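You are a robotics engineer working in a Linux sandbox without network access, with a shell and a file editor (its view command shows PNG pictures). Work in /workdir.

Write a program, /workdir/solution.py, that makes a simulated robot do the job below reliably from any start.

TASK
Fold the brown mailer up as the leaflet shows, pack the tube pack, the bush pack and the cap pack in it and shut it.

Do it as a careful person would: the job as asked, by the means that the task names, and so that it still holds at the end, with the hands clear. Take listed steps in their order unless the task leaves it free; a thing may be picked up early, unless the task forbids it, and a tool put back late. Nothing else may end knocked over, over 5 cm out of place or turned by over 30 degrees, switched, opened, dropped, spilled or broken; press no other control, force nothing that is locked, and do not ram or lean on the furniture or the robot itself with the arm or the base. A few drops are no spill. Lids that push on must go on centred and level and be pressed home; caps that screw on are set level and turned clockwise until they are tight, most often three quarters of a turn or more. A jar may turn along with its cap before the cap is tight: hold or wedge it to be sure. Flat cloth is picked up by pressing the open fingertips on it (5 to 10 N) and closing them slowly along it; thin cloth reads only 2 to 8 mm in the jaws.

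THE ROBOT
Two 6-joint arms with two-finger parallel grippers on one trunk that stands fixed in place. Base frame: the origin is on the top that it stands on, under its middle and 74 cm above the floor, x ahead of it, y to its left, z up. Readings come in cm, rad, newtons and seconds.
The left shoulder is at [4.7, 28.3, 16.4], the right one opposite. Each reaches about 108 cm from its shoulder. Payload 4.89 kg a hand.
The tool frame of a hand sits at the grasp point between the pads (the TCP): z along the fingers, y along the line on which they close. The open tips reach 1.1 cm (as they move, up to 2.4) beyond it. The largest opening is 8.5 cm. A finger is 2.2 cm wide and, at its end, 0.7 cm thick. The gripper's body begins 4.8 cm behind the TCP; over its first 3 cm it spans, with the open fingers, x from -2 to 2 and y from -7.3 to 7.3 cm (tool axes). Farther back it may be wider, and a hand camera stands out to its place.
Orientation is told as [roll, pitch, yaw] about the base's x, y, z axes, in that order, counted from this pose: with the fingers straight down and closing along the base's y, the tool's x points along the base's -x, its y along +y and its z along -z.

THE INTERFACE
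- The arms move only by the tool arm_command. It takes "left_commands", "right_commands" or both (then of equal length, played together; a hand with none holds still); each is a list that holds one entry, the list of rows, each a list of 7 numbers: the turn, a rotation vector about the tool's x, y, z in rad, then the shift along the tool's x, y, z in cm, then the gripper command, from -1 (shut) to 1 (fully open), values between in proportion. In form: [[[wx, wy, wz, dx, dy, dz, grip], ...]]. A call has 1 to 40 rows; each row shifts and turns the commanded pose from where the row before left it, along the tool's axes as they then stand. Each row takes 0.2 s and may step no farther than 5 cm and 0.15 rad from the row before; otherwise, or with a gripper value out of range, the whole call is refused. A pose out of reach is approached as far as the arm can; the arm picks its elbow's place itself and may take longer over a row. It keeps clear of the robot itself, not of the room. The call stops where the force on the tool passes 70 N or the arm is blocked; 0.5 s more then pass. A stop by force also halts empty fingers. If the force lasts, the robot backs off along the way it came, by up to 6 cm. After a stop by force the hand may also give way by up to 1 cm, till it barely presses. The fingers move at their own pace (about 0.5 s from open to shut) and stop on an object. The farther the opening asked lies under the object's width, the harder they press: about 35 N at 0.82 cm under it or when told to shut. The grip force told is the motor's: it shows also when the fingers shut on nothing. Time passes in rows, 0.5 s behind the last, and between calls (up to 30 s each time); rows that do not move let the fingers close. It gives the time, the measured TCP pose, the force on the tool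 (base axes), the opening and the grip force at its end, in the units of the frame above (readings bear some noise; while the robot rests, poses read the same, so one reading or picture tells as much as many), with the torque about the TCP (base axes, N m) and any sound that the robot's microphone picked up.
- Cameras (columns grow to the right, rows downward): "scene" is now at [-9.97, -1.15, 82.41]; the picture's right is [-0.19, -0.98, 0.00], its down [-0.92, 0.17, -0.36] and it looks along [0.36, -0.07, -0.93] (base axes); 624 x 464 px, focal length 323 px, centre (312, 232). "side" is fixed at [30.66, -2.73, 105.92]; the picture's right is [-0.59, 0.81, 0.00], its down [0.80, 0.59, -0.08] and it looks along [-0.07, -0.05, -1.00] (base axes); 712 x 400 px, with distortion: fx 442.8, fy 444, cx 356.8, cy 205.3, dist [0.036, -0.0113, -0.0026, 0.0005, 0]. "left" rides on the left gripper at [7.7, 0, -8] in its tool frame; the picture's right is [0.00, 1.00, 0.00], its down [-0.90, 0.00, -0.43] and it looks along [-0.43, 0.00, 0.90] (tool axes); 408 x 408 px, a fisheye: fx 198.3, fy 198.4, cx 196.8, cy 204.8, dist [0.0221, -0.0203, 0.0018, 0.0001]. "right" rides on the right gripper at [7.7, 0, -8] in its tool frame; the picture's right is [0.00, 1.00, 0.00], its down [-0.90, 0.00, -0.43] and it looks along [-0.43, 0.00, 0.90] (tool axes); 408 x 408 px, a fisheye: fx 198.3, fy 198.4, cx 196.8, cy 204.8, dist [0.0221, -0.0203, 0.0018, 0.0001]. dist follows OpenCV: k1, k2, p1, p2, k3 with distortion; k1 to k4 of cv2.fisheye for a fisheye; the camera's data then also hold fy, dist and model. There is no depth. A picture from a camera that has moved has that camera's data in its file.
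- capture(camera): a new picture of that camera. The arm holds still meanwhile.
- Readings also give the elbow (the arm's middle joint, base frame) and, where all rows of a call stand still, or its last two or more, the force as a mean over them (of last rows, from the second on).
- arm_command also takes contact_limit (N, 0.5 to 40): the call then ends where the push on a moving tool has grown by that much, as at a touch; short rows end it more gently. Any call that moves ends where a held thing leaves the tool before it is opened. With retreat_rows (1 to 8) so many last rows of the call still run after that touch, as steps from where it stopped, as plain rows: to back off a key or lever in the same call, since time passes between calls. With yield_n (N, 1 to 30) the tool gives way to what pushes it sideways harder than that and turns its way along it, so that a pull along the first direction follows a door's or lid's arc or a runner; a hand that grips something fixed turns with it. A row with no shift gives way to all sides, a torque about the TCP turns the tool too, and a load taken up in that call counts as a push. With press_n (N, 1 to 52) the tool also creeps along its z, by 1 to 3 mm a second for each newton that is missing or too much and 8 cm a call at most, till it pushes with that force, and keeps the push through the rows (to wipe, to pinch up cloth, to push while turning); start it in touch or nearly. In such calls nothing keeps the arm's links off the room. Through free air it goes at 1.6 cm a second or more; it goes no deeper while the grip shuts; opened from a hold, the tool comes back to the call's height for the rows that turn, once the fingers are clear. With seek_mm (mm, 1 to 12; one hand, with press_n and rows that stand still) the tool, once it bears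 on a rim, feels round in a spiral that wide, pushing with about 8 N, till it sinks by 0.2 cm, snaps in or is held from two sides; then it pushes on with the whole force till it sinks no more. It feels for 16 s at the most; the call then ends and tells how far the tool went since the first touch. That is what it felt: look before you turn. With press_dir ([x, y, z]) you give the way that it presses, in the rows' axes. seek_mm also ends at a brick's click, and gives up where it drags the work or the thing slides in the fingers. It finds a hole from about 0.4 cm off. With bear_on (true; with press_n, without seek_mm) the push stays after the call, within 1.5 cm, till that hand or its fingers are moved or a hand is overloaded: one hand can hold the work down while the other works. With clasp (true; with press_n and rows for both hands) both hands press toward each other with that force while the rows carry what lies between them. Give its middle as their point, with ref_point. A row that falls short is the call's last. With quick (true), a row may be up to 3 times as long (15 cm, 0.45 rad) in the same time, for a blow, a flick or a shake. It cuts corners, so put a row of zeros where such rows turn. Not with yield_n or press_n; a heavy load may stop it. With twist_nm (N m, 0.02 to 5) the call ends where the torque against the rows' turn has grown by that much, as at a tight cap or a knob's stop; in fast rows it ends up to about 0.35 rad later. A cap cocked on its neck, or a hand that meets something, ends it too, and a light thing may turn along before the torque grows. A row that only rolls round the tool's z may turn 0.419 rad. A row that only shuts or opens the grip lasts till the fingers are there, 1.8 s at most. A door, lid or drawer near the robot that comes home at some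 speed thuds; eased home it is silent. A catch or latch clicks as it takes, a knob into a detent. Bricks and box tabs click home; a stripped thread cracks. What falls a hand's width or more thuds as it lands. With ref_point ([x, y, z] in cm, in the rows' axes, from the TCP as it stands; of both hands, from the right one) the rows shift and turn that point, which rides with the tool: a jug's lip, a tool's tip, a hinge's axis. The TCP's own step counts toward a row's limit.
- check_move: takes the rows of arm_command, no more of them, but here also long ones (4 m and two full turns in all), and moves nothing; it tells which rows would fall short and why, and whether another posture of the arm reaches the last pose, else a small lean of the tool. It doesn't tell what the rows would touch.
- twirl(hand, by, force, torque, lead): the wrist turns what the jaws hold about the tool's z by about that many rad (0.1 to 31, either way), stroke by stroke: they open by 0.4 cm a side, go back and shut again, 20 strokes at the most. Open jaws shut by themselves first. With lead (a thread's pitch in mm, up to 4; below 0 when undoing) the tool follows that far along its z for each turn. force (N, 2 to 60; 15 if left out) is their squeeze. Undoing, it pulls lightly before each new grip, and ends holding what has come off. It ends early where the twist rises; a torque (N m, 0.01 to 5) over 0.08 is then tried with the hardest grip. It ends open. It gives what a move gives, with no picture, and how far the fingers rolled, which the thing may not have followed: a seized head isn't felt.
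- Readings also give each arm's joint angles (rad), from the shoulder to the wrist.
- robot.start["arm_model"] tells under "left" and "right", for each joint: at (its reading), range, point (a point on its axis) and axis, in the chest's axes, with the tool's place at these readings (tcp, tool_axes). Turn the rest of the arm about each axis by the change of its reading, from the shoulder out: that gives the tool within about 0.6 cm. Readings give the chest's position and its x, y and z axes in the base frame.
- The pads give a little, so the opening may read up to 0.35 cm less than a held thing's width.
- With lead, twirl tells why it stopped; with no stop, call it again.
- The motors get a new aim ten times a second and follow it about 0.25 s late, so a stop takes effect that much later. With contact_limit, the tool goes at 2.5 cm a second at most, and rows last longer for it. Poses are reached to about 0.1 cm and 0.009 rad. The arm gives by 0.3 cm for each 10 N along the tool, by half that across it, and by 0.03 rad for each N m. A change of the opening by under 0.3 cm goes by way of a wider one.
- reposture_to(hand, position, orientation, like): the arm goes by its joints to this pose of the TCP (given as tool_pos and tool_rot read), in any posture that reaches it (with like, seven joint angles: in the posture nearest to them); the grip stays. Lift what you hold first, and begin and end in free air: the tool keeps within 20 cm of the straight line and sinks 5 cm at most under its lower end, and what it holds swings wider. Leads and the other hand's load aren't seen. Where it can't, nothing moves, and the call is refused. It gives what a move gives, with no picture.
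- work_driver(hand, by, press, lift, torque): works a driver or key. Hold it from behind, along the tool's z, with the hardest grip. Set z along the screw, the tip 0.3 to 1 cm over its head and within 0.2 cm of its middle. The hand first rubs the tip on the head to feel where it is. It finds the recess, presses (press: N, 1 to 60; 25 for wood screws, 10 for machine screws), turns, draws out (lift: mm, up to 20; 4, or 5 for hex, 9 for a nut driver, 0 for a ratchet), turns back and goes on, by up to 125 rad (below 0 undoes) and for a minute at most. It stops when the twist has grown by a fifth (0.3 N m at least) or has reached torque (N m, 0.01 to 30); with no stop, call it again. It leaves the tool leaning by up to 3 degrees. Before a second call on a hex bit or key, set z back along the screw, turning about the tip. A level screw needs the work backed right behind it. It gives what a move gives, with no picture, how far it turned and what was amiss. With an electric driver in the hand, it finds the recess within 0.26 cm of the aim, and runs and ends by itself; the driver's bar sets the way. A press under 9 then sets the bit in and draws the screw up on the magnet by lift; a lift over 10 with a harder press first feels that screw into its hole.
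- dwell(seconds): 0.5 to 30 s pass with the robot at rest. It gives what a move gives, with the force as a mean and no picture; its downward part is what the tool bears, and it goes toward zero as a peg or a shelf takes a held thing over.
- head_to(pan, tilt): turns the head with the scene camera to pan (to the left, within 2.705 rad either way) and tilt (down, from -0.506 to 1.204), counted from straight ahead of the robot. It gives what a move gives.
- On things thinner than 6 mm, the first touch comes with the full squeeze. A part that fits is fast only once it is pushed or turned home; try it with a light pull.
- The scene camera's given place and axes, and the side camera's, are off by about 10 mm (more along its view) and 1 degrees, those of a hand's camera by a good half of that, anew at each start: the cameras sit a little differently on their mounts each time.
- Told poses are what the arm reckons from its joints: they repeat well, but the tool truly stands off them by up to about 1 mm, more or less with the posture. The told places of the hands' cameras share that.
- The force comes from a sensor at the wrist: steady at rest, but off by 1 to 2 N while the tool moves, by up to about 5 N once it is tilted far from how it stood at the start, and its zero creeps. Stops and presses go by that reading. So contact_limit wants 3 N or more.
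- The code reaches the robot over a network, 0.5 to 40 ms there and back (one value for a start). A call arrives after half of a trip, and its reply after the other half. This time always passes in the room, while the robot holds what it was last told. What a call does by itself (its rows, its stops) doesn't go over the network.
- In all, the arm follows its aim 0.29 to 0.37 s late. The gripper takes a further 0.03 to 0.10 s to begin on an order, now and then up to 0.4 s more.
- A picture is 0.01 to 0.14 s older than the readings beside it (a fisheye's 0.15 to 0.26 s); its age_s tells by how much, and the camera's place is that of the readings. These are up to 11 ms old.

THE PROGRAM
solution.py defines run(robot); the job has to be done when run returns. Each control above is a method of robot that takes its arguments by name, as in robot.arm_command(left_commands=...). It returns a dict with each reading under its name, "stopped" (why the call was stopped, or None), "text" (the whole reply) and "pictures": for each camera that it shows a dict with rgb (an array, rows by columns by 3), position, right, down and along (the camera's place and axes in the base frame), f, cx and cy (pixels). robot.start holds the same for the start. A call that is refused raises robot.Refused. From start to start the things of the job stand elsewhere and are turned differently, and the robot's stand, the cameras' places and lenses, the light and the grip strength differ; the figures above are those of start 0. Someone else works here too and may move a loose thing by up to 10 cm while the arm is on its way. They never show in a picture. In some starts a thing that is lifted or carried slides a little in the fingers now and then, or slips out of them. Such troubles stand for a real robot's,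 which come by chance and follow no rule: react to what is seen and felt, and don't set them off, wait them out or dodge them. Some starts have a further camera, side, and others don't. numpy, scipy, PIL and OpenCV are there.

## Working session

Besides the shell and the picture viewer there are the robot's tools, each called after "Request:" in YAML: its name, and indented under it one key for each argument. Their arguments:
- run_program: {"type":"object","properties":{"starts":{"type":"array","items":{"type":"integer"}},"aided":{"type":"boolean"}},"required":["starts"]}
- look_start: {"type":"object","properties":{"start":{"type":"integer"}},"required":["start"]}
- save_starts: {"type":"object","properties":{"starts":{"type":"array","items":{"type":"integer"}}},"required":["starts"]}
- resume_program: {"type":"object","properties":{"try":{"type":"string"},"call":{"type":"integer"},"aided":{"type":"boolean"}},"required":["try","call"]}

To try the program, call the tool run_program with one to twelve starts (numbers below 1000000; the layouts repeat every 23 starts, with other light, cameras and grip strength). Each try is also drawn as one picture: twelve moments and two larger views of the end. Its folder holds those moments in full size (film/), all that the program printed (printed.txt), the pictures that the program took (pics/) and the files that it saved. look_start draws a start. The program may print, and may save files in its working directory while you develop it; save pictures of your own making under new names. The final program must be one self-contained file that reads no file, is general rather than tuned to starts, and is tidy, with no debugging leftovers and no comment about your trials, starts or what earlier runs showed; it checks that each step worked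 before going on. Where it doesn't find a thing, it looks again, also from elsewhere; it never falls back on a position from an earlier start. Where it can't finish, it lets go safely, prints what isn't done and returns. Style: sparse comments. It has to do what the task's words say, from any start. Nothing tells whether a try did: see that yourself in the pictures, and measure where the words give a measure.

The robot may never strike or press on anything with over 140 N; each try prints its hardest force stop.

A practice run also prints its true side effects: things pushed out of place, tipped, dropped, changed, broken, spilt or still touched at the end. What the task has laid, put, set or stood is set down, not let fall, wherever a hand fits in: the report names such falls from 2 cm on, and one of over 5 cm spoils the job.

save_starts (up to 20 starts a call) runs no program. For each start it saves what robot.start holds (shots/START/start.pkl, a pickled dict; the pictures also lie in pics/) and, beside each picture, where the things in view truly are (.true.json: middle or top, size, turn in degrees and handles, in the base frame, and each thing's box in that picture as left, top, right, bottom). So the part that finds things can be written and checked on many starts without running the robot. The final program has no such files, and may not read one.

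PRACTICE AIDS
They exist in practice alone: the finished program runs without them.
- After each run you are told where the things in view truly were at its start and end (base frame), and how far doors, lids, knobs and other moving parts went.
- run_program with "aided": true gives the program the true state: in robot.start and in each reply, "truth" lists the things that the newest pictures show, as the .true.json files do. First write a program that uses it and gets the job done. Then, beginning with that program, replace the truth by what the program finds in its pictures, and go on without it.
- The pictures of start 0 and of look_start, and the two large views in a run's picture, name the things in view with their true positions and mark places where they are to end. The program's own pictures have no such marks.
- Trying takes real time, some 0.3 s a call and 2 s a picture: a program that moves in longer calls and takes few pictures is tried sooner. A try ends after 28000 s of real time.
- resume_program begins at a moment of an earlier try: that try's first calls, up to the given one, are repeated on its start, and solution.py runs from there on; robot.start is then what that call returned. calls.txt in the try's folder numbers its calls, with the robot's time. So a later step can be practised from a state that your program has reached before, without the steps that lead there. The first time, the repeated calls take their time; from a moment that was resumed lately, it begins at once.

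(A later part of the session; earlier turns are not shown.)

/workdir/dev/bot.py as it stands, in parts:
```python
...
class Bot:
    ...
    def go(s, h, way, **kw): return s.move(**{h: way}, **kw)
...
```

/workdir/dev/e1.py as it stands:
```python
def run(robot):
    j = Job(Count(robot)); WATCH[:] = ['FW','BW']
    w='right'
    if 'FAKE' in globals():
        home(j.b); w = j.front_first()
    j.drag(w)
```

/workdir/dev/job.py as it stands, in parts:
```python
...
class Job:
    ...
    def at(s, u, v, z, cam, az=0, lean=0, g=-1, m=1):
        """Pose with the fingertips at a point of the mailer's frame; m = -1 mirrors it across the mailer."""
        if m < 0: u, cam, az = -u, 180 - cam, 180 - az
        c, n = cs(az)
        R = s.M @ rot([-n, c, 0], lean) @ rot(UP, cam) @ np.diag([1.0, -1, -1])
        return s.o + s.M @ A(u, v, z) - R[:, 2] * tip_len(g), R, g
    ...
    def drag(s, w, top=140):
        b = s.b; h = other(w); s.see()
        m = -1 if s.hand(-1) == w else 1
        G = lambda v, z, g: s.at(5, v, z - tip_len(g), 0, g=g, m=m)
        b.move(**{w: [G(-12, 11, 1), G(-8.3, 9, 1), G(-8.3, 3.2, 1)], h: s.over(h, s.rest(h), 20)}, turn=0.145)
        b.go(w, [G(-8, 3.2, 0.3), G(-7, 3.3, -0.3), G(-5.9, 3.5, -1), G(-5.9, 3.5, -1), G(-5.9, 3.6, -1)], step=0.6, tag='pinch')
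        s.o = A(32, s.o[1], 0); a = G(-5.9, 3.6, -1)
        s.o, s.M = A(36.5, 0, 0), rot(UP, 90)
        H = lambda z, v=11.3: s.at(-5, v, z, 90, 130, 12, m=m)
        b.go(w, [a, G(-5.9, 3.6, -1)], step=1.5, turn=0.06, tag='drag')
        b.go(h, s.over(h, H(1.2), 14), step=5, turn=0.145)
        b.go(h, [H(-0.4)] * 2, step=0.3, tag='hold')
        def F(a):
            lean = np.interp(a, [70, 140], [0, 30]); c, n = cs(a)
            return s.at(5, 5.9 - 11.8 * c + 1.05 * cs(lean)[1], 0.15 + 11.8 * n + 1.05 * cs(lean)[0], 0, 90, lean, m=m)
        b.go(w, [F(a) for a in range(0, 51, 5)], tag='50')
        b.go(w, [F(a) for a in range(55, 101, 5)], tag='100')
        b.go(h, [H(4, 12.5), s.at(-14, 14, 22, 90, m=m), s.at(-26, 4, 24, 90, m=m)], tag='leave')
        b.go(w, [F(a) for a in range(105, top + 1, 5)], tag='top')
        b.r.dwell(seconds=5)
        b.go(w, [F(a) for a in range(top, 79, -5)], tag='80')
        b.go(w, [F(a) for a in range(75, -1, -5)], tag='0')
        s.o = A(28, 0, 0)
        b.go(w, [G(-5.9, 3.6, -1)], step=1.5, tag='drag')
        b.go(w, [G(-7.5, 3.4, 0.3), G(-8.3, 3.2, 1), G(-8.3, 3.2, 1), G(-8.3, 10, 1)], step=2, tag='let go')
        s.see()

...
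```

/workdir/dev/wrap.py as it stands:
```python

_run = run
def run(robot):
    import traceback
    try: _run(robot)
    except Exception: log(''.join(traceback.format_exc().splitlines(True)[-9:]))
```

```bash
cd /workdir/dev; python3 - <<'EOF'
s=open('job.py').read()
s=s.replace("H = lambda z, v=11.3: s.at(-5, v, z, 90, 130, 12, m=m)","H = lambda z, v=11.3: s.at(-5, v, z, 90, 100, 32, m=m)")
s=s.replace("""        b.go(w, [F(a) for a in range(0, 51, 5)], tag='50')
        b.go(w, [F(a) for a in range(55, 101, 5)], tag='100')
        b.go(h, [H(4, 12.5), s.at(-14, 14, 22, 90, m=m), s.at(-26, 4, 24, 90, m=m)], tag='leave')
        b.go(w, [F(a) for a in range(105, top + 1, 5)], tag='top')""","""        b.go(w, [F(a) for a in range(0, 121, 5)], tag='120')
        b.go(h, [H(2, 13), s.at(-13, 19, 5, 90, 100, 25, m=m), s.at(-15, 19, 18, 90, m=m), s.at(-26, 4, 24, 90, m=m)], tag='leave')
        b.go(w, [F(a) for a in range(125, top + 1, 5)], tag='top')""")
s=s.replace("H(-0.4)] * 2, step=0.3, tag='hold')\n        def F","H(-0.1)] * 2, step=0.3, tag='hold')\n        def F").replace("1.05 *","1.15 *")
open('job.py','w').write(s)
EOF
./mk.sh base.py kin.py bot.py job.py e1.py wrap.py;python3 fake.py 10,5
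```

```text
plan right 3.3191863667806816
start 10 time 67
plan left 3.3191863667806807
start 5 time 68
```

```bash
cd /workdir/dev; ls -la; cat mk.sh last.sh; wc -l *.py; cat base.py
```

```text
total 68
drwxr-xr-x 2 agent agent 4096 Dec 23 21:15 .
drwxr-xr-x 7 agent agent 4096 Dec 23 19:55 ..
-rw-r--r-- 1 agent agent 1766 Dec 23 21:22 base.py
-rw-r--r-- 1 agent agent 5687 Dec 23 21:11 bot.py
-rw-r--r-- 1 agent agent  161 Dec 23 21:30 e1.py
-rw-r--r-- 1 agent agent 1606 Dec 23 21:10 fake.py
-rw-r--r-- 1 agent agent 7007 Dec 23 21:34 job.py
-rw-r--r-- 1 agent agent 2781 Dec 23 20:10 kin.py
-rwxr-xr-x 1 agent agent  109 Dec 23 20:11 last.sh
-rwxr-xr-x 1 agent agent   55 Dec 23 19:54 mk.sh
-rw-r--r-- 1 agent agent  359 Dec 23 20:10 off.py
-rw-r--r-- 1 agent agent  577 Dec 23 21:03 t_reach.py
-rw-r--r-- 1 agent agent  360 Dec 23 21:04 t_tab.py
-rw-r--r-- 1 agent agent 1618 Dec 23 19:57 vis.py
-rw-r--r-- 1 agent agent  151 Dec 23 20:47 wrap.py
#!/bin/bash
cd /workdir/dev; cat "$@" > ../solution.py
#!/bin/bash
cd /workdir; D=$(ls -d runs/* | tail -1); echo $D; cat $D/log.txt; cat $D/printed.txt | tail -15
   32 base.py
   96 bot.py
    6 e1.py
   32 fake.py
  129 job.py
   52 kin.py
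    6 off.py
   12 t_reach.py
    8 t_tab.py
   27 vis.py
    6 wrap.py
  406 total
import numpy as np, cv2, pickle, time, re
from scipy.spatial.transform import Rotation as Rot, Slerp

R0 = np.diag([-1.0, 1.0, -1.0])
def A(*v): return np.array(v, float)
def unit(v):
    v = np.asarray(v, float); return v / np.linalg.norm(v)
def rot(axis, deg): return Rot.from_rotvec(unit(axis) * np.radians(deg)).as_matrix()
def from_rpy(r): return Rot.from_euler('xyz', r).as_matrix() @ R0
def to_rpy(R): return Rot.from_matrix(R @ R0).as_euler('xyz')
def frame(z, y):
    z = unit(z); y = np.asarray(y, float); y = unit(y - z * (y @ z))
    return np.column_stack([np.cross(y, z), y, z])

CAM_P = A(7.7, 0, -8); CAM_A = unit([-0.43, 0, 0.903])
def cam_pose(pos, along, right):
    C = frame(along, right)
    T = frame(CAM_A, [0, 1, 0])
    R = C @ T.T
    return np.asarray(pos, float) - R @ CAM_P, R
_LOG = open('log.txt', 'w')
def log(*a):
    print(*a, file=_LOG, flush=True)
def truth(r): return {t['name'].replace('brown mailer ', ''): t for t in r.get('truth', [])}
def mframe(r):
    m = truth(r)['brown mailer']; M = rot([0,0,1], m['yaw']); o = A(m['centre'][0], m['centre'][1], 0)
    return o, M
SH = {'front wall':'FW','back wall':'BW','lid':'LID','tuck flap':'TK','left front ear':'lFE','right front ear':'rFE','left back ear':'lBE','right back ear':'rBE','left outer wall':'lO','left wall top':'lT','left inner wall':'lI','right outer wall':'rO','right wall top':'rT','right inner wall':'rI','left lid wing':'lW','right lid wing':'rW'}
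def state(r):
    t = truth(r); m = t.get('brown mailer', {})
    return '%s y%s t%s ' % (m.get('centre'), m.get('yaw'), m.get('tilt')) + ' '.join('%s=%.0f' % (SH[k], t[k]['now']) for k in SH if k in t and abs(t[k]['now']) > 1.4) + ' ?' + ','.join(SH[k] for k in SH if k not in t and SH[k] in WATCH)
WATCH = []
```

```bash
cd /workdir/dev; cat kin.py bot.py
```

```text
# ---------------------------------------------------------------- arm model
SIDE = {'left': 1.0, 'right': -1.0}
LIMITS = np.array([[-2.967, 2.967], [-1.658, 1.955], [0.035, 2.862], [-1.152, 4.765], [-2.967, 2.967], [-3.054, 3.054]])

def posture(h, p, R):
    """Joint angles (elbow up) and link points for a tool pose, or None."""
    s = SIDE[h]; m = A(1, -s, 1)
    z, x = R[:, 2] * m, R[:, 0] * m
    w = p * m - 24.22 * z
    base = A(6, -42, 16.4); d = w - base
    r2 = d[0] ** 2 + d[1] ** 2 - 13.4 ** 2
    if r2 < 1: return None
    q1 = np.arctan2(d[1], d[0]) - np.arctan2(13.4, np.sqrt(r2))
    f, n, up = A(np.cos(q1), np.sin(q1), 0), A(-np.sin(q1), np.cos(q1), 0), A(0, 0, 1)
    q5 = np.arccos(np.clip(z @ n, -1, 1))
    k = np.cross(z, n) / max(np.sin(q5), 1e-6)
    c = w - 10 * k
    a, b = (c - base) @ f, c[2] - 16.4
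    cq = (a * a + b * b - 42.5 ** 2 - 39.2 ** 2) / (2 * 42.5 * 39.2)
    if abs(cq) > 1: return None
    q3 = np.arccos(cq)
    q2 = np.arctan2(a, b) - np.arctan2(39.2 * np.sin(q3), 42.5 + 39.2 * cq)
    q4 = (q2 + q3 + np.arctan2(k[2], k @ f) - 1.8 + np.pi) % (2 * np.pi) + 1.8 - np.pi
    q6 = np.arctan2(np.cross(-k, x) @ z, -k @ x)
    e = base + 42.5 * (np.sin(q2) * f + np.cos(q2) * up)
    caps = [(base - 10 * up, base + 2 * up, 6), (base + 3.8 * n, base + 15.8 * n, 6), (base + 13.8 * n, e + 13.8 * n, 5),
            (e + 2.7 * n, e + 14.7 * n, 5.5), (e + 0.7 * n, c - 12.7 * n, 3.8), (c - 14.7 * n, c - 0.7 * n, 4),
            (c - k, c + 11 * k, 4), (w - 2 * z, w + 12 * z, 4)]
    return A(q1, q2, q3, q4, q5, q6), [(u * m, v * m, r) for u, v, r in caps]

def seg_dist(a, b, c, d):
    """Distances between segments a-b and c-d (arrays that broadcast)."""
    u, v, w = b - a, d - c, a - c
    uu, vv, uv = (u * u).sum(-1) + 1e-9, (v * v).sum(-1) + 1e-9, (u * v).sum(-1)
    uw, vw = (u * w).sum(-1), (v * w).sum(-1)
    s = np.clip((uv * vw - vv * uw) / (uu * vv - uv * uv + 1e-9), 0, 1)
    t = np.clip((uv * s + vw) / vv, 0, 1)
    s = np.clip((uv * t - uw) / uu, 0, 1)
    return np.linalg.norm(w + s[..., None] * u - t[..., None] * v, axis=-1)

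def hand_caps(p, R, grip):
    g = (grip + 1) * 2.125
    L = [((0, -1.5, -12), (0, -1.5, -8), 3), ((0, 1.5, -12), (0, 1.5, -8), 3), ((7.7, 0, -10), (4, 0, -13), 2.2)]
    for s in (-1, 1):
        L += [((0, s * 4.3, -8), (0, s * (g + 1.8), -3), 1.8), ((0, s * (g + 0.3), -2), (0, s * (g + 0.3), 1.2 - 0.3 * g), 1.1)]
    return [(p + R @ A(*a), p + R @ A(*b), r) for a, b, r in L]

def gaps(U, V):
    a, b, r = (np.array(x) for x in zip(*U)); c, d, q = (np.array(x) for x in zip(*V))
    return seg_dist(a[:, None], b[:, None], c[None], d[None]) - r[:, None] - q[None]
POST = [(A(0, 0, 0), A(0, 0, 5), 4.5), (A(-7, 0, 10), A(5, 0, 10), 3), (A(-1, 0, 10), A(-14, 0, 75), 2.5)]

def margin(h, p, R, grip=-1, other=None, detail=False):
    P = posture(h, p, R)
    if P is None: return -50.0
    q, c = P; c = c + hand_caps(p, R, grip)
    m = dict(lim=20 * np.minimum(q - LIMITS[:, 0], LIMITS[:, 1] - q).min() - 0.6, sing=20 * (min(q[4], np.pi - q[4]) - 0.3),
             wrist=gaps(c[5:8], c[:3]).min() - 4.3, hand=gaps(c[8:], c[:3]).min() - 3.7, fore=gaps(c[8:], c[4:5]).min() - 3,
             post=gaps(c, POST).min() - 1, table=min(min(a[2], b[2]) - r for a, b, r in c[4:11]) - 0.5)
    if other is not None:
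        o = posture('left' if h == 'right' else 'right', *other[:2])
        m['other'] = gaps(c, o[1] + hand_caps(*other)).min() if o else -50
    return {k: round(float(v), 1) for k, v in m.items()} if detail else min(m.values())

class Leg:
    """Straight piece of a tool path; it rolls the way round that keeps the last joint in its range."""
    def __init__(s, h, a, b):
        s.a, s.b, s.d = a, b, np.asarray(b[0], float) - a[0]
        Q = a[1].T @ b[1]; n = np.cross([0, 0, 1], Q[:, 2])
        s.swing = n / (np.linalg.norm(n) + 1e-12) * np.arccos(np.clip(Q[2, 2], -1, 1))
        Q = Rot.from_rotvec(-s.swing).as_matrix() @ Q
        s.roll = np.arctan2(Q[1, 0], Q[0, 0])
        if abs(s.roll) > 0.3:
            q = [posture(h, *s.at(f)[:2]) for f in np.linspace(0, 1, 7)]
            if all(q) and np.abs(np.diff([x[0][5] for x in q])).max() > 3: s.roll -= np.copysign(2 * np.pi, s.roll)
    def at(s, f):
        R = Rot.from_rotvec(s.swing * f) * Rot.from_rotvec([0, 0, s.roll * f])
        return s.a[0] + s.d * f, s.a[1] @ R.as_matrix(), float(s.b[2])
    def rows(s, step, turn):
        return max(1, int(np.ceil(max(np.linalg.norm(s.d) / step, np.hypot(np.linalg.norm(s.swing), s.roll) / turn) - 1e-6)))

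class Bot:
    def __init__(s, robot):
        s.r = robot; s.last = robot.start
        s.cmd = {h: (s.pose(h)[0] - s.force(h) / 33 * (np.linalg.norm(s.force(h)) > 4), s.pose(h)[1], float(np.clip(robot.start[h + '_opening'] / 4.25 - 1, -1, 1))) for h in SIDE}
    def pose(s, h):
        return A(*s.last[h + '_tool_pos']), from_rpy(s.last[h + '_tool_rot'])
    def force(s, h): return A(*s.last[h + '_ft_force'])
    def move(s, left=None, right=None, step=3.0, turn=0.12, tag='', carry=False, **kw):
        ways = {h: w for h, w in (('left', left), ('right', right)) if w}
        n = max(map(len, ways.values()))
        path = {h: [s.cmd[h]] for h in ways}
        for i in range(n):
            seg = {}
            for h, w in ways.items():
                t = w[min(i, len(w) - 1)]
                seg[h] = Leg(h, path[h][-1], (*t, path[h][-1][2])[:3])
            k = max(l.rows(step, turn) for l in seg.values())
            for h, l in seg.items(): path[h] += [l.at(j / k) for j in range(1, k + 1)]
        for h, P in path.items():
            o = 'left' if h == 'right' else 'right'
            ms = [margin(h, *x, other=path[o][i] if o in path else s.cmd[o]) for i, x in enumerate(P)]
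            i = int(np.argmin(ms))
            if ms[i] < -1: log('   margin', h, i, len(P), margin(h, *P[i], other=path[o][i] if o in path else s.cmd[o], detail=True))
        while len(next(iter(path.values()))) > 1:
            part = {h: P[:41] for h, P in path.items()}
            rows = {h + '_commands': [[[*map(float, Rot.from_matrix(a[1].T @ b[1]).as_rotvec()), *map(float, a[1].T @ (b[0] - a[0])), b[2]] for a, b in zip(P, P[1:])]] for h, P in part.items()}
            s.last = s.r.arm_command(**rows, **kw)
            why = s.last['stopped']
            if not why:
                for h in path: s.cmd[h] = part[h][-1]; path[h] = path[h][40:]
                continue
            log('   STOP', why)
            k = re.search(r'row (\d+)', why); k = int(k[1]) if k else len(next(iter(part.values()))) - 1
            for h in path:
                p, R = s.pose(h); s.cmd[h] = (p, R, part[h][k][2])
            if 'held thing' not in why or carry: break
            path = {h: [s.cmd[h], ((s.cmd[h][0] + P[k][0]) / 2, Slerp([0, 1], Rot.from_matrix([s.cmd[h][1], P[k][1]]))(0.5).as_matrix(), P[k][2])] + P[k:] for h, P in path.items()}
        msg = tag
        for h in ways:
            p, R = s.pose(h); e = p - s.cmd[h][0]
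            msg += ' %s e%s z%.2f op%.2f' % (h[0], np.round(e, 2), p[2], s.last[h + '_opening'])
            er = np.degrees(Rot.from_matrix(R.T @ s.cmd[h][1]).magnitude())
            if er > 1.5 or np.linalg.norm(e) > 0.7: msg += ' SHORT r%.0f' % er
        snd = [l for l in s.last['text'].split('\n') if not l.startswith(('left', 'right', 'chest', 'head', 'clock', 'stopped'))]
        log('#%d' % s.calls(), msg, 'FL', *s.last['left_ft_force'], 'FR', *s.last['right_ft_force'], (s.last['stopped'] or '')[:50], state(s.last), *snd)
        if any(np.linalg.norm(s.pose(h)[0] - s.cmd[h][0]) > 1.5 for h in ways) and not kw.get('press_n'): raise RuntimeError('short')
        return s.last
    def calls(s): return getattr(s.r, 'n', 0)
    def go(s, h, way, **kw): return s.move(**{h: way}, **kw)
    def cap(s, c): return s.r.capture(camera=c)['pictures'][c]
class Count:
    def __init__(s, r): s._r = r; s.n = 0; s.start = r.start; s.Refused = r.Refused
    def __getattr__(s, k):
        def f(**kw):
            s.n += 1; return getattr(s._r, k)(**kw)
        return f
def tip(p, R, g=-1, d=2.4): return (np.asarray(p, float) - R[:, 2] * d, R, g)
def lean(az, deg):
    a = np.radians(az); t = np.radians(deg)
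    return -A(np.cos(a) * np.sin(t), np.sin(a) * np.sin(t), np.cos(t))
def home(b):
    b.move(**{h: [(A(*b.cmd[h][0][:2], 40), R0), (A(38, s * 28, 30), R0)] for h, s in SIDE.items()}, step=5)
QUIET = [False]
_log = log
def log(*a):
    if not QUIET[0]: _log(*a)
```

```bash
cd /workdir/dev; cat job.py e1.py wrap.py fake.py off.py
```

```text
# ---------------------------------------------------------------- the job
from itertools import product
UP = A(0, 0, 1)
def cs(deg): return np.cos(np.radians(deg)), np.sin(np.radians(deg))
def other(h): return 'left' if h == 'right' else 'right'
def tip_len(g): return float(np.interp(g, [-1, -0.5, 0, 0.5, 1], [2.4, 2.33, 2.1, 1.7, 1.1]))
def jaws(cm): return float(np.clip(cm / 4.25 - 1, -1, 1))

class Job:
    def __init__(s, robot):
        s.b = Bot(robot); s.see()
    def see(s):
        if not (hasattr(s, 'o') and 'FAKE' in globals()): s.o, s.M = mframe(s.b.last)
    def at(s, u, v, z, cam, az=0, lean=0, g=-1, m=1):
        """Pose with the fingertips at a point of the mailer's frame; m = -1 mirrors it across the mailer."""
        if m < 0: u, cam, az = -u, 180 - cam, 180 - az
        c, n = cs(az)
        R = s.M @ rot([-n, c, 0], lean) @ rot(UP, cam) @ np.diag([1.0, -1, -1])
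        return s.o + s.M @ A(u, v, z) - R[:, 2] * tip_len(g), R, g
    def local(s, h):
        p, R = s.b.pose(h)
        return s.M.T @ (p + R[:, 2] * tip_len(s.b.cmd[h][2]) - s.o)
    def hand(s, m): return 'left' if m * s.M[1, 0] > 0 else 'right'
    def over(s, h, t, z):
        p, R, g = s.b.cmd[h]
        return [(A(*p[:2], max(z, p[2])), R, g), (A(*t[0][:2], max(z, t[0][2])), t[1], t[2]), t]
    def rest(s, h): return A(36, 27 * SIDE[h], 26), R0, 1

    def edge(s, hinge, out, r, slant=0, m=1):
        """Poses of a finger's flat side on the edge of a panel, by the panel's angle and the push in cm."""
        def E(a, push, z=0.0):
            c, n = cs(a); face = out + slant * c
            u, v = A(*hinge) + A(*cs(out)) * r * c + A(*cs(face)) * (1.1 - push + 0.2 * n)
            return s.at(u, v, z + (r - 0.008 * a) * n, face, m=m)
        return E

    def edge_lift(s, h, E, force, top):
        b = s.b
        b.go(h, [E(0, 2.2, 1)]); b.go(h, [E(0, 2.2, 0.05)] * 2, step=0.3, tag='top')
        z = s.local(h)[2] - 0.3; push = force / 30
        b.go(h, [E(0, 2.2, 0.7), E(0, -0.8, 0.7)])
        b.go(h, [E(0, -0.8, z), E(0, push, z), E(0, push, z)], step=0.3, tag='edge')
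        n = unit(E(0, 0)[0] - E(0, 1)[0])
        for _ in range(3):
            f = b.force(h) @ n
            if f > 0.7 * force: break
            push += (force - f) / 30 if f > 2 else 0.45
            b.go(h, [E(0, push, z)] * 2, step=0.3, tag='edge')
        arc = lambda a: E(a, push + 0.002 * a, z)
        b.go(h, [arc(a) for a in (*np.arange(1.5, 16, 2), *np.arange(18, top, 5), top)], tag='lift')
        return arc

    def front_first(s):
        b = s.b
        def plan(w, u, v, cam, az, lean):
            H = lambda z: s.at(u, v, z, cam, az, lean)
            T = s.edge((u, -5.9), 270, 6.5)
            return min(min(margin(other(w), *H(0), other=T(*x)), margin(w, *T(*x))) for x in ((0, -1), (88, 0))), w, H, T
        _, w, H, T = max((plan(w, u, v, cam, az, lean) for w, u, v, cam, (az, lean) in product(SIDE, (-6, -3.5, 3.5, 6), (0, 3), (0, 180), ((0, 0), (20, 12), (160, 12)))), key=lambda x: min(x[0], 4))
        h = other(w); log('plan', w, _)
        b.move(**{h: s.over(h, H(1.2), 14), w: s.over(w, T(0, 2.2, 1.2), 14)}, step=5, turn=0.145)
        b.go(h, [H(-0.9)] * 2, step=0.3, tag='hold')
        s.edge_lift(w, T, 11, 88)
        b.move(**{w: [T(88, -3), T(88, -7.5), T(88, -7.5, 2)], h: [H(-0.9), H(-0.9), H(8)]}, tag='off')
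        return w

    def drag(s, w, top=140):
        b = s.b; h = other(w); s.see()
        m = -1 if s.hand(-1) == w else 1
        G = lambda v, z, g: s.at(5, v, z - tip_len(g), 0, g=g, m=m)
        b.move(**{w: [G(-12, 11, 1), G(-8.3, 9, 1), G(-8.3, 3.2, 1)], h: s.over(h, s.rest(h), 20)}, turn=0.145)
        b.go(w, [G(-8, 3.2, 0.3), G(-7, 3.3, -0.3), G(-5.9, 3.5, -1), G(-5.9, 3.5, -1), G(-5.9, 3.6, -1)], step=0.6, tag='pinch')
        s.o = A(32, s.o[1], 0); a = G(-5.9, 3.6, -1)
        s.o, s.M = A(36.5, 0, 0), rot(UP, 90)
        H = lambda z, v=11.3: s.at(-5, v, z, 90, 100, 32, m=m)
        b.go(w, [a, G(-5.9, 3.6, -1)], step=1.5, turn=0.06, tag='drag')
        b.go(h, s.over(h, H(1.2), 14), step=5, turn=0.145)
        b.go(h, [H(-0.1)] * 2, step=0.3, tag='hold')
        def F(a):
            lean = np.interp(a, [70, 140], [0, 30]); c, n = cs(a)
            return s.at(5, 5.9 - 11.8 * c + 1.15 * cs(lean)[1], 0.15 + 11.8 * n + 1.15 * cs(lean)[0], 0, 90, lean, m=m)
        b.go(w, [F(a) for a in range(0, 121, 5)], tag='120')
        b.go(h, [H(2, 13), s.at(-13, 19, 5, 90, 100, 25, m=m), s.at(-15, 19, 18, 90, m=m), s.at(-26, 4, 24, 90, m=m)], tag='leave')
        b.go(w, [F(a) for a in range(125, top + 1, 5)], tag='top')
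        b.r.dwell(seconds=5)
        b.go(w, [F(a) for a in range(top, 79, -5)], tag='80')
        b.go(w, [F(a) for a in range(75, -1, -5)], tag='0')
        s.o = A(28, 0, 0)
        b.go(w, [G(-5.9, 3.6, -1)], step=1.5, tag='drag')
        b.go(w, [G(-7.5, 3.4, 0.3), G(-8.3, 3.2, 1), G(-8.3, 3.2, 1), G(-8.3, 10, 1)], step=2, tag='let go')
        s.see()

    def front_set(s, top=137, wait=(5, 5, 10)):
        b = s.b; w, h = s.hand(-1), s.hand(1)
        H = lambda z: s.at(5, 3, z, 0, 0, 8)
        def Q(a):
            c, n = cs(a)
            if a < 90: return s.at(-7, -6.6 - 6.4 * c - 0.15 * n, max(0.5, 6.5 * n - 1.8), 180)
            return s.at(-7, -6.4 - 5 * c - 0.15 * n, 0.15 + 5 * n - 0.15 * c, 180)
        b.move(**{h: s.over(h, H(1.2), 14), w: s.over(w, Q(15), 12)}, step=5, turn=0.145)
        b.go(h, [H(-0.4)] * 2, step=0.3)
        for t in wait:
            b.go(w, [Q(a) for a in np.arange(40, top, 10)] + [Q(top + 4)] * 2, tag='over')
            b.r.dwell(seconds=t)
            b.go(w, [Q(a) for a in np.arange(top, 49, -12)] + [Q(50)] * 2, tag='back')
        b.move(**{w: [s.at(-7, -12, 10, 180)], h: [H(10)]})

    def back_wall(s, wait=(5,)):
        b = s.b; w, h = s.hand(1), s.hand(-1); s.see()
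        H = lambda z: s.at(6, 2, z, 270, 270, 15)
        E = s.edge((12, 5.9), 90, 16.35, -19)
        b.move(**{h: s.over(h, H(1.2), 14), w: s.over(w, E(0, 2.2, 1.2), 18)}, step=5, turn=0.145)
        b.go(h, [H(-0.7)] * 2, step=0.3, tag='hold')
        arc = s.edge_lift(w, E, 9, 30)
        if not 'FAKE' in globals(): assert truth(b.last)['back wall']['now'] > 10
        b.go(w, [arc(a) for a in range(35, 61, 5)], tag='60')
        b.go(w, [arc(a) for a in range(65, 96, 5)], tag='95')
        T = lambda d, z: s.at(12.3, 7 + d, z, 90)
        b.go(w, [T(17.5 * cs(a)[0], 15 * cs(a)[1]) for a in range(85, 29, -8)], tag='back')
        H2 = lambda z: s.at(-20, 0, z, 270, g=0.7)
        b.go(h, [H(12), H2(12), H2(1.2)], step=5, turn=0.145)
        b.go(h, [H2(-0.6)] * 2, step=0.3)
        Q = lambda a: T(16.5 * cs(a)[0] + 0.2, 15 * cs(a)[1]) if a < 90 else T(15 * cs(a)[0] + 0.15, 15 * cs(a)[1] + 0.3)
        for t in wait:
            b.go(w, [Q(a) for a in range(45, 151, 7)] + [Q(150)], tag='over')
            if t: b.r.dwell(seconds=t)
            b.go(w, [Q(a) for a in range(143, 49, -7)], tag='back')
        b.go(h, [s.at(-20, 0, 10, 270, g=1)])
def run(robot):
    j = Job(Count(robot)); WATCH[:] = ['FW','BW']
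    w='right'
    if 'FAKE' in globals():
        home(j.b); w = j.front_first()
    j.drag(w)

_run = run
def run(robot):
    import traceback
    try: _run(robot)
    except Exception: log(''.join(traceback.format_exc().splitlines(True)[-9:]))
import sys,pickle
src=open('/workdir/solution.py').read().replace("open('log.txt', 'w')","sys.stdout")
exec(src)
class Fake:
    class Refused(Exception): pass
    def __init__(s,n):
        s.start=pickle.load(open(f'/workdir/shots/{n}/start.pkl','rb')); s.t=0
        import json,glob
        T={}
        for f in glob.glob(f'/workdir/shots/{n}/pics/*.true.json'):
            for t in json.load(open(f))['things']: T[t['name']]=t
        s.start['truth']=list(T.values()); s.r=dict(s.start)
        s.P={h:[A(*s.r[h+'_tool_pos']),from_rpy(s.r[h+'_tool_rot'])] for h in SIDE}
    def arm_command(s,**k):
        n=0
        for h in SIDE:
            for row in k.get(h+'_commands',[[]])[0]:
                p,R=s.P[h]; assert np.linalg.norm(row[3:6])<=5.001 and (np.linalg.norm(row[:3])<=0.1501 or np.linalg.norm(row[:2])<1e-6 and abs(row[2])<0.419),row
                s.P[h]=[p+R@A(*row[3:6]),R@Rot.from_rotvec(row[:3]).as_matrix()]; s.r[h+'_opening']=(row[6]+1)*4.25
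            n=max(n,len(k.get(h+'_commands',[[]])[0]))
            s.r[h+'_tool_pos']=list(s.P[h][0]); s.r[h+'_tool_rot']=list(to_rpy(s.P[h][1]))
        s.t+=n*0.2+0.5; s.r['text']=''; s.r['stopped']=None; s.r['clock']=s.t
        return dict(s.r)
    def dwell(s,seconds): s.t+=seconds; return dict(s.r)
_l=_log
def _log(*a):
    if not str(a[0]).startswith('#') or len(sys.argv)>2: _l(*a)
    else: _log.last=a[:2]
    if str(a[0]).startswith('   margin'): _l('      after',*[str(x)[:30] for x in getattr(_log,'last',[])])
FAKE=True
for n in sys.argv[1].split(','):
    f=Fake(int(n)); run(f); print('start',n,'time',round(f.t))
for f in ('base.py','kin.py','bot.py'): exec(open('/workdir/dev/'+f).read().replace("open('log.txt', 'w')","None"))
np.set_printoptions(precision=2,suppress=True,linewidth=200)
def lean(az,deg):
    "fingers point down; the wrist lies toward azimuth az"
    a=np.radians(az); t=np.radians(deg)
    return -A(np.cos(a)*np.sin(t),np.sin(a)*np.sin(t),np.cos(t))
```

Request:
resume_program:
  try: "026_start10"
  call: 8
  aided: true

```text
start 10: the program ran to its end; ended at 65 s after 13 calls; force stops 0; side effects: none; picture: runs/030_start10/film.png
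truly, at the start (base frame, cm): brown mailer middle [15.6, -1.0, 0.2], turned 70.0 degrees; tube pack middle [0.4, -27.2, 0.9], turned 123.0 degrees; brown mailer inside top [15.2, -0.9, 0.3], turned 70.0 degrees; bush pack middle [20.8, 31.3, 0.9], turned -6.0 degrees; cap pack middle [0.2, 29.1, 0.9], turned 9.0 degrees; brown mailer right front ear middle [28.4, 7.7, 0.2], turned to -0.0 degrees (shut 90.0, open 0.0); brown mailer front wall middle [24.2, -4.2, 0.2], turned to 0.0 degrees (shut 90.0, open 0.0); brown mailer right outer wall middle [20.3, 11.7, 0.2], turned to -0.0 degrees (shut 90.0, open 0.0); brown mailer right wall top middle [21.6, 15.1, 0.2], turned to 0.0 degrees (shut 90.0, open 0.0); brown mailer right inner wall middle [22.8, 18.4, 0.2], turned to 0.0 degrees (shut 90.0, open 0.0); brown mailer left front ear middle [19.7, -16.0, 0.2], turned to -0.0 degrees (shut 90.0, open 0.0); brown mailer right back ear middle [11.5, 14.0, 0.2], turned to 0.0 degrees (shut 90.0, open 0.0)
truly, at the end (base frame, cm): brown mailer middle [26.5, 0.1, 0.2], turned 89.0 degrees; tube pack middle [0.4, -27.2, 0.9], turned 123.0 degrees; brown mailer inside top [26.1, 0.1, 0.3], turned 89.0 degrees; bush pack middle [20.8, 31.3, 0.9], turned -6.0 degrees; cap pack middle [0.2, 29.1, 0.9], turned 9.0 degrees; brown mailer front wall middle [34.6, 0.0, 2.5], turned to 46.2 degrees (shut 90.0, open 0.0); brown mailer left front ear middle [34.4, -12.6, 2.4], turned to -0.0 degrees (shut 90.0, open 0.0); brown mailer left outer wall middle [26.3, -13.5, 0.2], turned to 0.1 degrees (shut 90.0, open 0.0); brown mailer left wall top middle [26.3, -17.1, 0.2], turned to -0.0 degrees (shut 90.0, open 0.0); brown mailer back wall middle [19.3, 0.2, 3.1], turned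 to 66.4 degrees (shut 90.0, open 0.0); brown mailer right front ear middle [34.7, 12.6, 2.4], turned to 0.0 degrees (shut 90.0, open 0.0); brown mailer left back ear middle [19.2, -12.5, 3.0], turned to 0.0 degrees (shut 90.0, open 0.0); brown mailer left inner wall middle [26.2, -20.6, 0.2], turned to -0.0 degrees (shut 90.0, open 0.0); brown mailer lid middle [15.7, 0.2, 11.4], turned to -0.0 degrees (shut 90.0, open 0.0); brown mailer left lid wing middle [15.5, -11.4, 11.4], turned to 0.3 degrees (shut 90.0, open 0.0); brown mailer right outer wall middle [26.6, 13.7, 0.2], turned to 0.0 degrees (shut 90.0, open 0.0)
truly, parts that move: brown mailer right front ear turns from 90 (shut) to 0 (open) degrees: -0 at the start, -0 to -0 on the way, 0 at the end; brown mailer front wall turns from 90 (shut) to 0 (open) degrees: 0 at the start, -17.5 to 90.1 on the way, 46.2 at the end; brown mailer right outer wall turns from 90 (shut) to 0 (open) degrees: -0 at the start, -0 to 0.1 on the way, 0 at the end; brown mailer right wall top turns from 90 (shut) to 0 (open) degrees: 0 at the start, 0 to 0 on the way, 0 at the end; brown mailer right inner wall turns from 90 (shut) to 0 (open) degrees: 0 at the start, 0 to 0 on the way, -0 at the end; brown mailer left front ear turns from 90 (shut) to 0 (open) degrees: -0 at the start, -0 to -0 on the way, -0 at the end; brown mailer right back ear turns from 90 (shut) to 0 (open) degrees: 0 at the start, 0 to 0.2 on the way, 0.2 at the end; brown mailer back wall turns from 90 (shut) to 0 (open) degrees: 0 at the start, -1.2 to 137.3 on the way, 66.4 at the end
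```

```bash
cd /workdir/dev; ./last.sh | cut -c1-200
```

```text
runs/030_start10
#1  l e[-0.09  0.13  0.13] z26.13 op8.53 r e[ 0.08 -0.02  0.12] z3.32 op8.53 FL 0.5 -0.1 -0.1 FR 0.0 0.0 0.2  [15.6, -1.0, 0.2] y70.0 t0 FW=42 ?
#2 pinch r e[0.07 0.03 0.22] z3.82 op0.27 FL -0.1 -0.1 0.2 FR -1.2 -0.5 3.9  [15.6, -0.9, 0.2] y70.0 t0 FW=89 ?
#3 drag r e[ 0.11 -0.08  0.09] z3.69 op0.27 FL 0.3 0.1 -0.2 FR -0.2 -0.7 3.0  [36.6, 0.0, 0.1] y90.0 t1 FW=90 ?
#4  l e[0.   0.11 0.13] z3.37 op0.00 FL -0.6 0.8 1.5 FR -0.4 -1.2 2.8  [36.6, 0.0, 0.1] y90.0 t1 FW=90 ?
#5 hold l e[0.02 0.07 0.88] z2.82 op0.00 SHORT r1 FL -2.4 4.9 24.2 FR 0.3 -0.7 2.9  [36.6, 0.0, 0.1] y90.0 t1 FW=90 ?
#6 120 r e[0.19 0.02 0.3 ] z13.97 op0.31 FL -4.1 5.0 23.6 FR 3.4 2.1 4.5  [27.8, 0.0, 5.4] y89.0 t119 FW=-7 BW=118 LID=2 ?
#7 leave l e[-0.13  0.03  0.13] z26.53 op0.00 FL 0.1 -0.4 0.4 FR 2.0 -0.3 4.0  [27.7, 0.0, 5.4] y90.0 t119 FW=-7 BW=118 ?
#8 top r e[0.06 0.02 0.44] z11.25 op0.27 FL 0.1 -0.3 0.5 FR 0.2 -0.3 11.2  [26.1, 0.0, 4.2] y90.0 t138 FW=-17 BW=137 lO=-2 ?
#10 80 r e[ 0.18 -0.03  0.18] z15.49 op0.27 FL -0.2 -0.1 0.1 FR 1.1 0.8 2.0  [31.9, 0.0, 6.0] y90.0 t81 FW=13 BW=81 ?
#11 0 r e[ 0.03 -0.05  0.14] z3.84 op0.27 FL 0.4 -0.1 0.0 FR 1.3 -0.8 2.1  [36.5, 0.0, 0.2] y90.0 t0 FW=89 BW=65 ?
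#12 drag r e[ 0.09 -0.01  0.23] z3.83 op0.27 FL 0.3 -0.3 0.4 FR 2.2 -1.0 3.6  [28.1, 0.0, 0.2] y90.0 t0 FW=90 BW=66 ?
#13 let go r e[0.08 0.01 0.05] z10.05 op8.53 FL 0.0 -0.4 0.2 FR 0.2 0.9 -0.6  [26.5, 0.1, 0.2] y89.0 t0 FW=46 BW=66 ?
```

View /workdir/runs/030_start10/film.png

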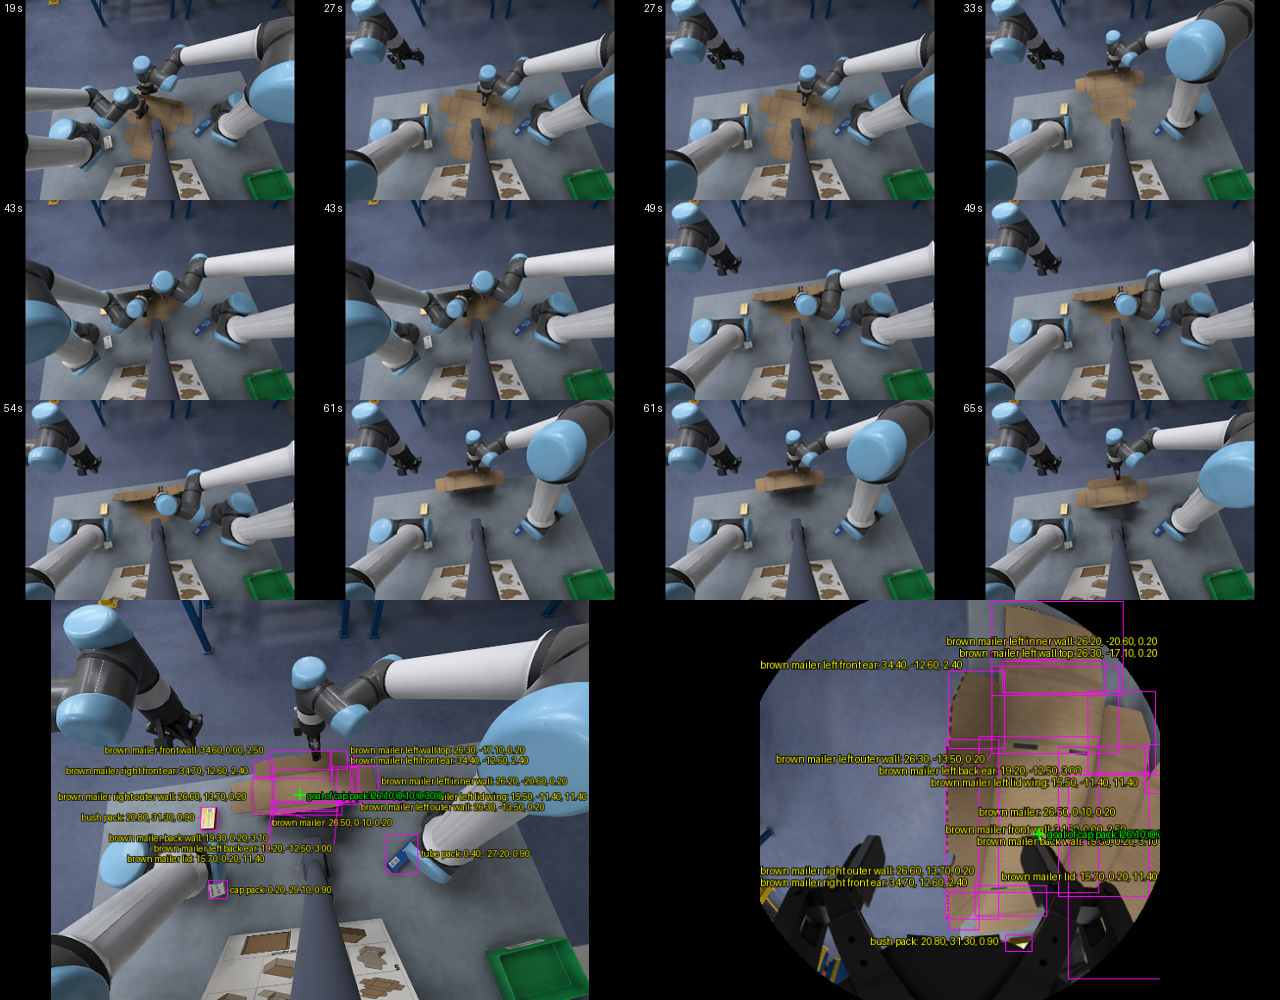

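```bash
cd /workdir; ls runs/030_start10 runs/030_start10/film; ls pics start0/pics; cat runs/030_start10/calls.txt | cut -c1-100 | tail -5; cat dev/vis.py
```

```text
runs/030_start10:
calls.txt
film
film.png
log.txt
printed.txt
solution.py

runs/030_start10/film:
00_19s.png
01_27s.png
02_27s.png
03_33s.png
04_43s.png
05_43s.png
06_49s.png
07_49s.png
08_54s.png
09_61s.png
10_61s.png
11_65s.png
pics:
m.png

start0/pics:
000_left.json
000_left.png
000_right.json
000_right.png
000_scene.json
000_scene.png
000_side.json
000_side.png
17 54.1 s dwell
18 57.4 s arm_command
19 61.3 s arm_command
20 63.1 s arm_command
21 65.2 s arm_command
import numpy as np, cv2, json, glob
def load(path):
    d = json.load(open(path[:-4] + '.json')); d['rgb'] = cv2.imread(path)[:, :, ::-1].copy(); return d
def project(c, P):
    P = np.asarray(P, float) - np.asarray(c['position'])
    x, y, z = P @ np.asarray(c['right']), P @ np.asarray(c['down']), P @ np.asarray(c['along'])
    k = c.get('dist'); m = c.get('model')
    if m == 'fisheye':
        r = np.hypot(x, y) + 1e-9; t = np.arctan2(r, z); t2 = t * t
        s = t * (1 + t2 * (k[0] + t2 * (k[1] + t2 * (k[2] + t2 * k[3])))) / r
        a, b = x * s, y * s
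    else:
        z = np.maximum(z, 1e-3); a, b = x / z, y / z
        if k is not None:
            r2 = a * a + b * b; s = 1 + r2 * (k[0] + r2 * (k[1] + r2 * k[4]))
            a, b = a * s + 2 * k[2] * a * b + k[3] * (r2 + 2 * a * a), b * s + k[2] * (r2 + 2 * b * b) + 2 * k[3] * a * b
    return np.stack([c['f'] * a + c['cx'], c.get('fy', c['f']) * b + c['cy']], -1)
def ortho(c, o, ex, ey, xr, yr, res):
    u, v = np.meshgrid(np.arange(xr[0], xr[1], 1 / res), np.arange(yr[0], yr[1], 1 / res))
    P = np.asarray(o) + u[..., None] * np.asarray(ex) + v[..., None] * np.asarray(ey)
    q = project(c, P).astype(np.float32)
    return cv2.remap(c['rgb'], q[..., 0], q[..., 1], cv2.INTER_CUBIC)
def sheet(ims, n, out='/workdir/pics/m.png'):
    h = max(i.shape[0] for i in ims); w = max(i.shape[1] for i in ims)
    ims = [cv2.copyMakeBorder(i, 0, h - i.shape[0], 0, w - i.shape[1], 0) for i in ims]
    while len(ims) % n: ims.append(ims[0] * 0)
    cv2.imwrite(out, np.vstack([np.hstack(ims[i:i + n]) for i in range(0, len(ims), n)])[:, :, ::-1])
```

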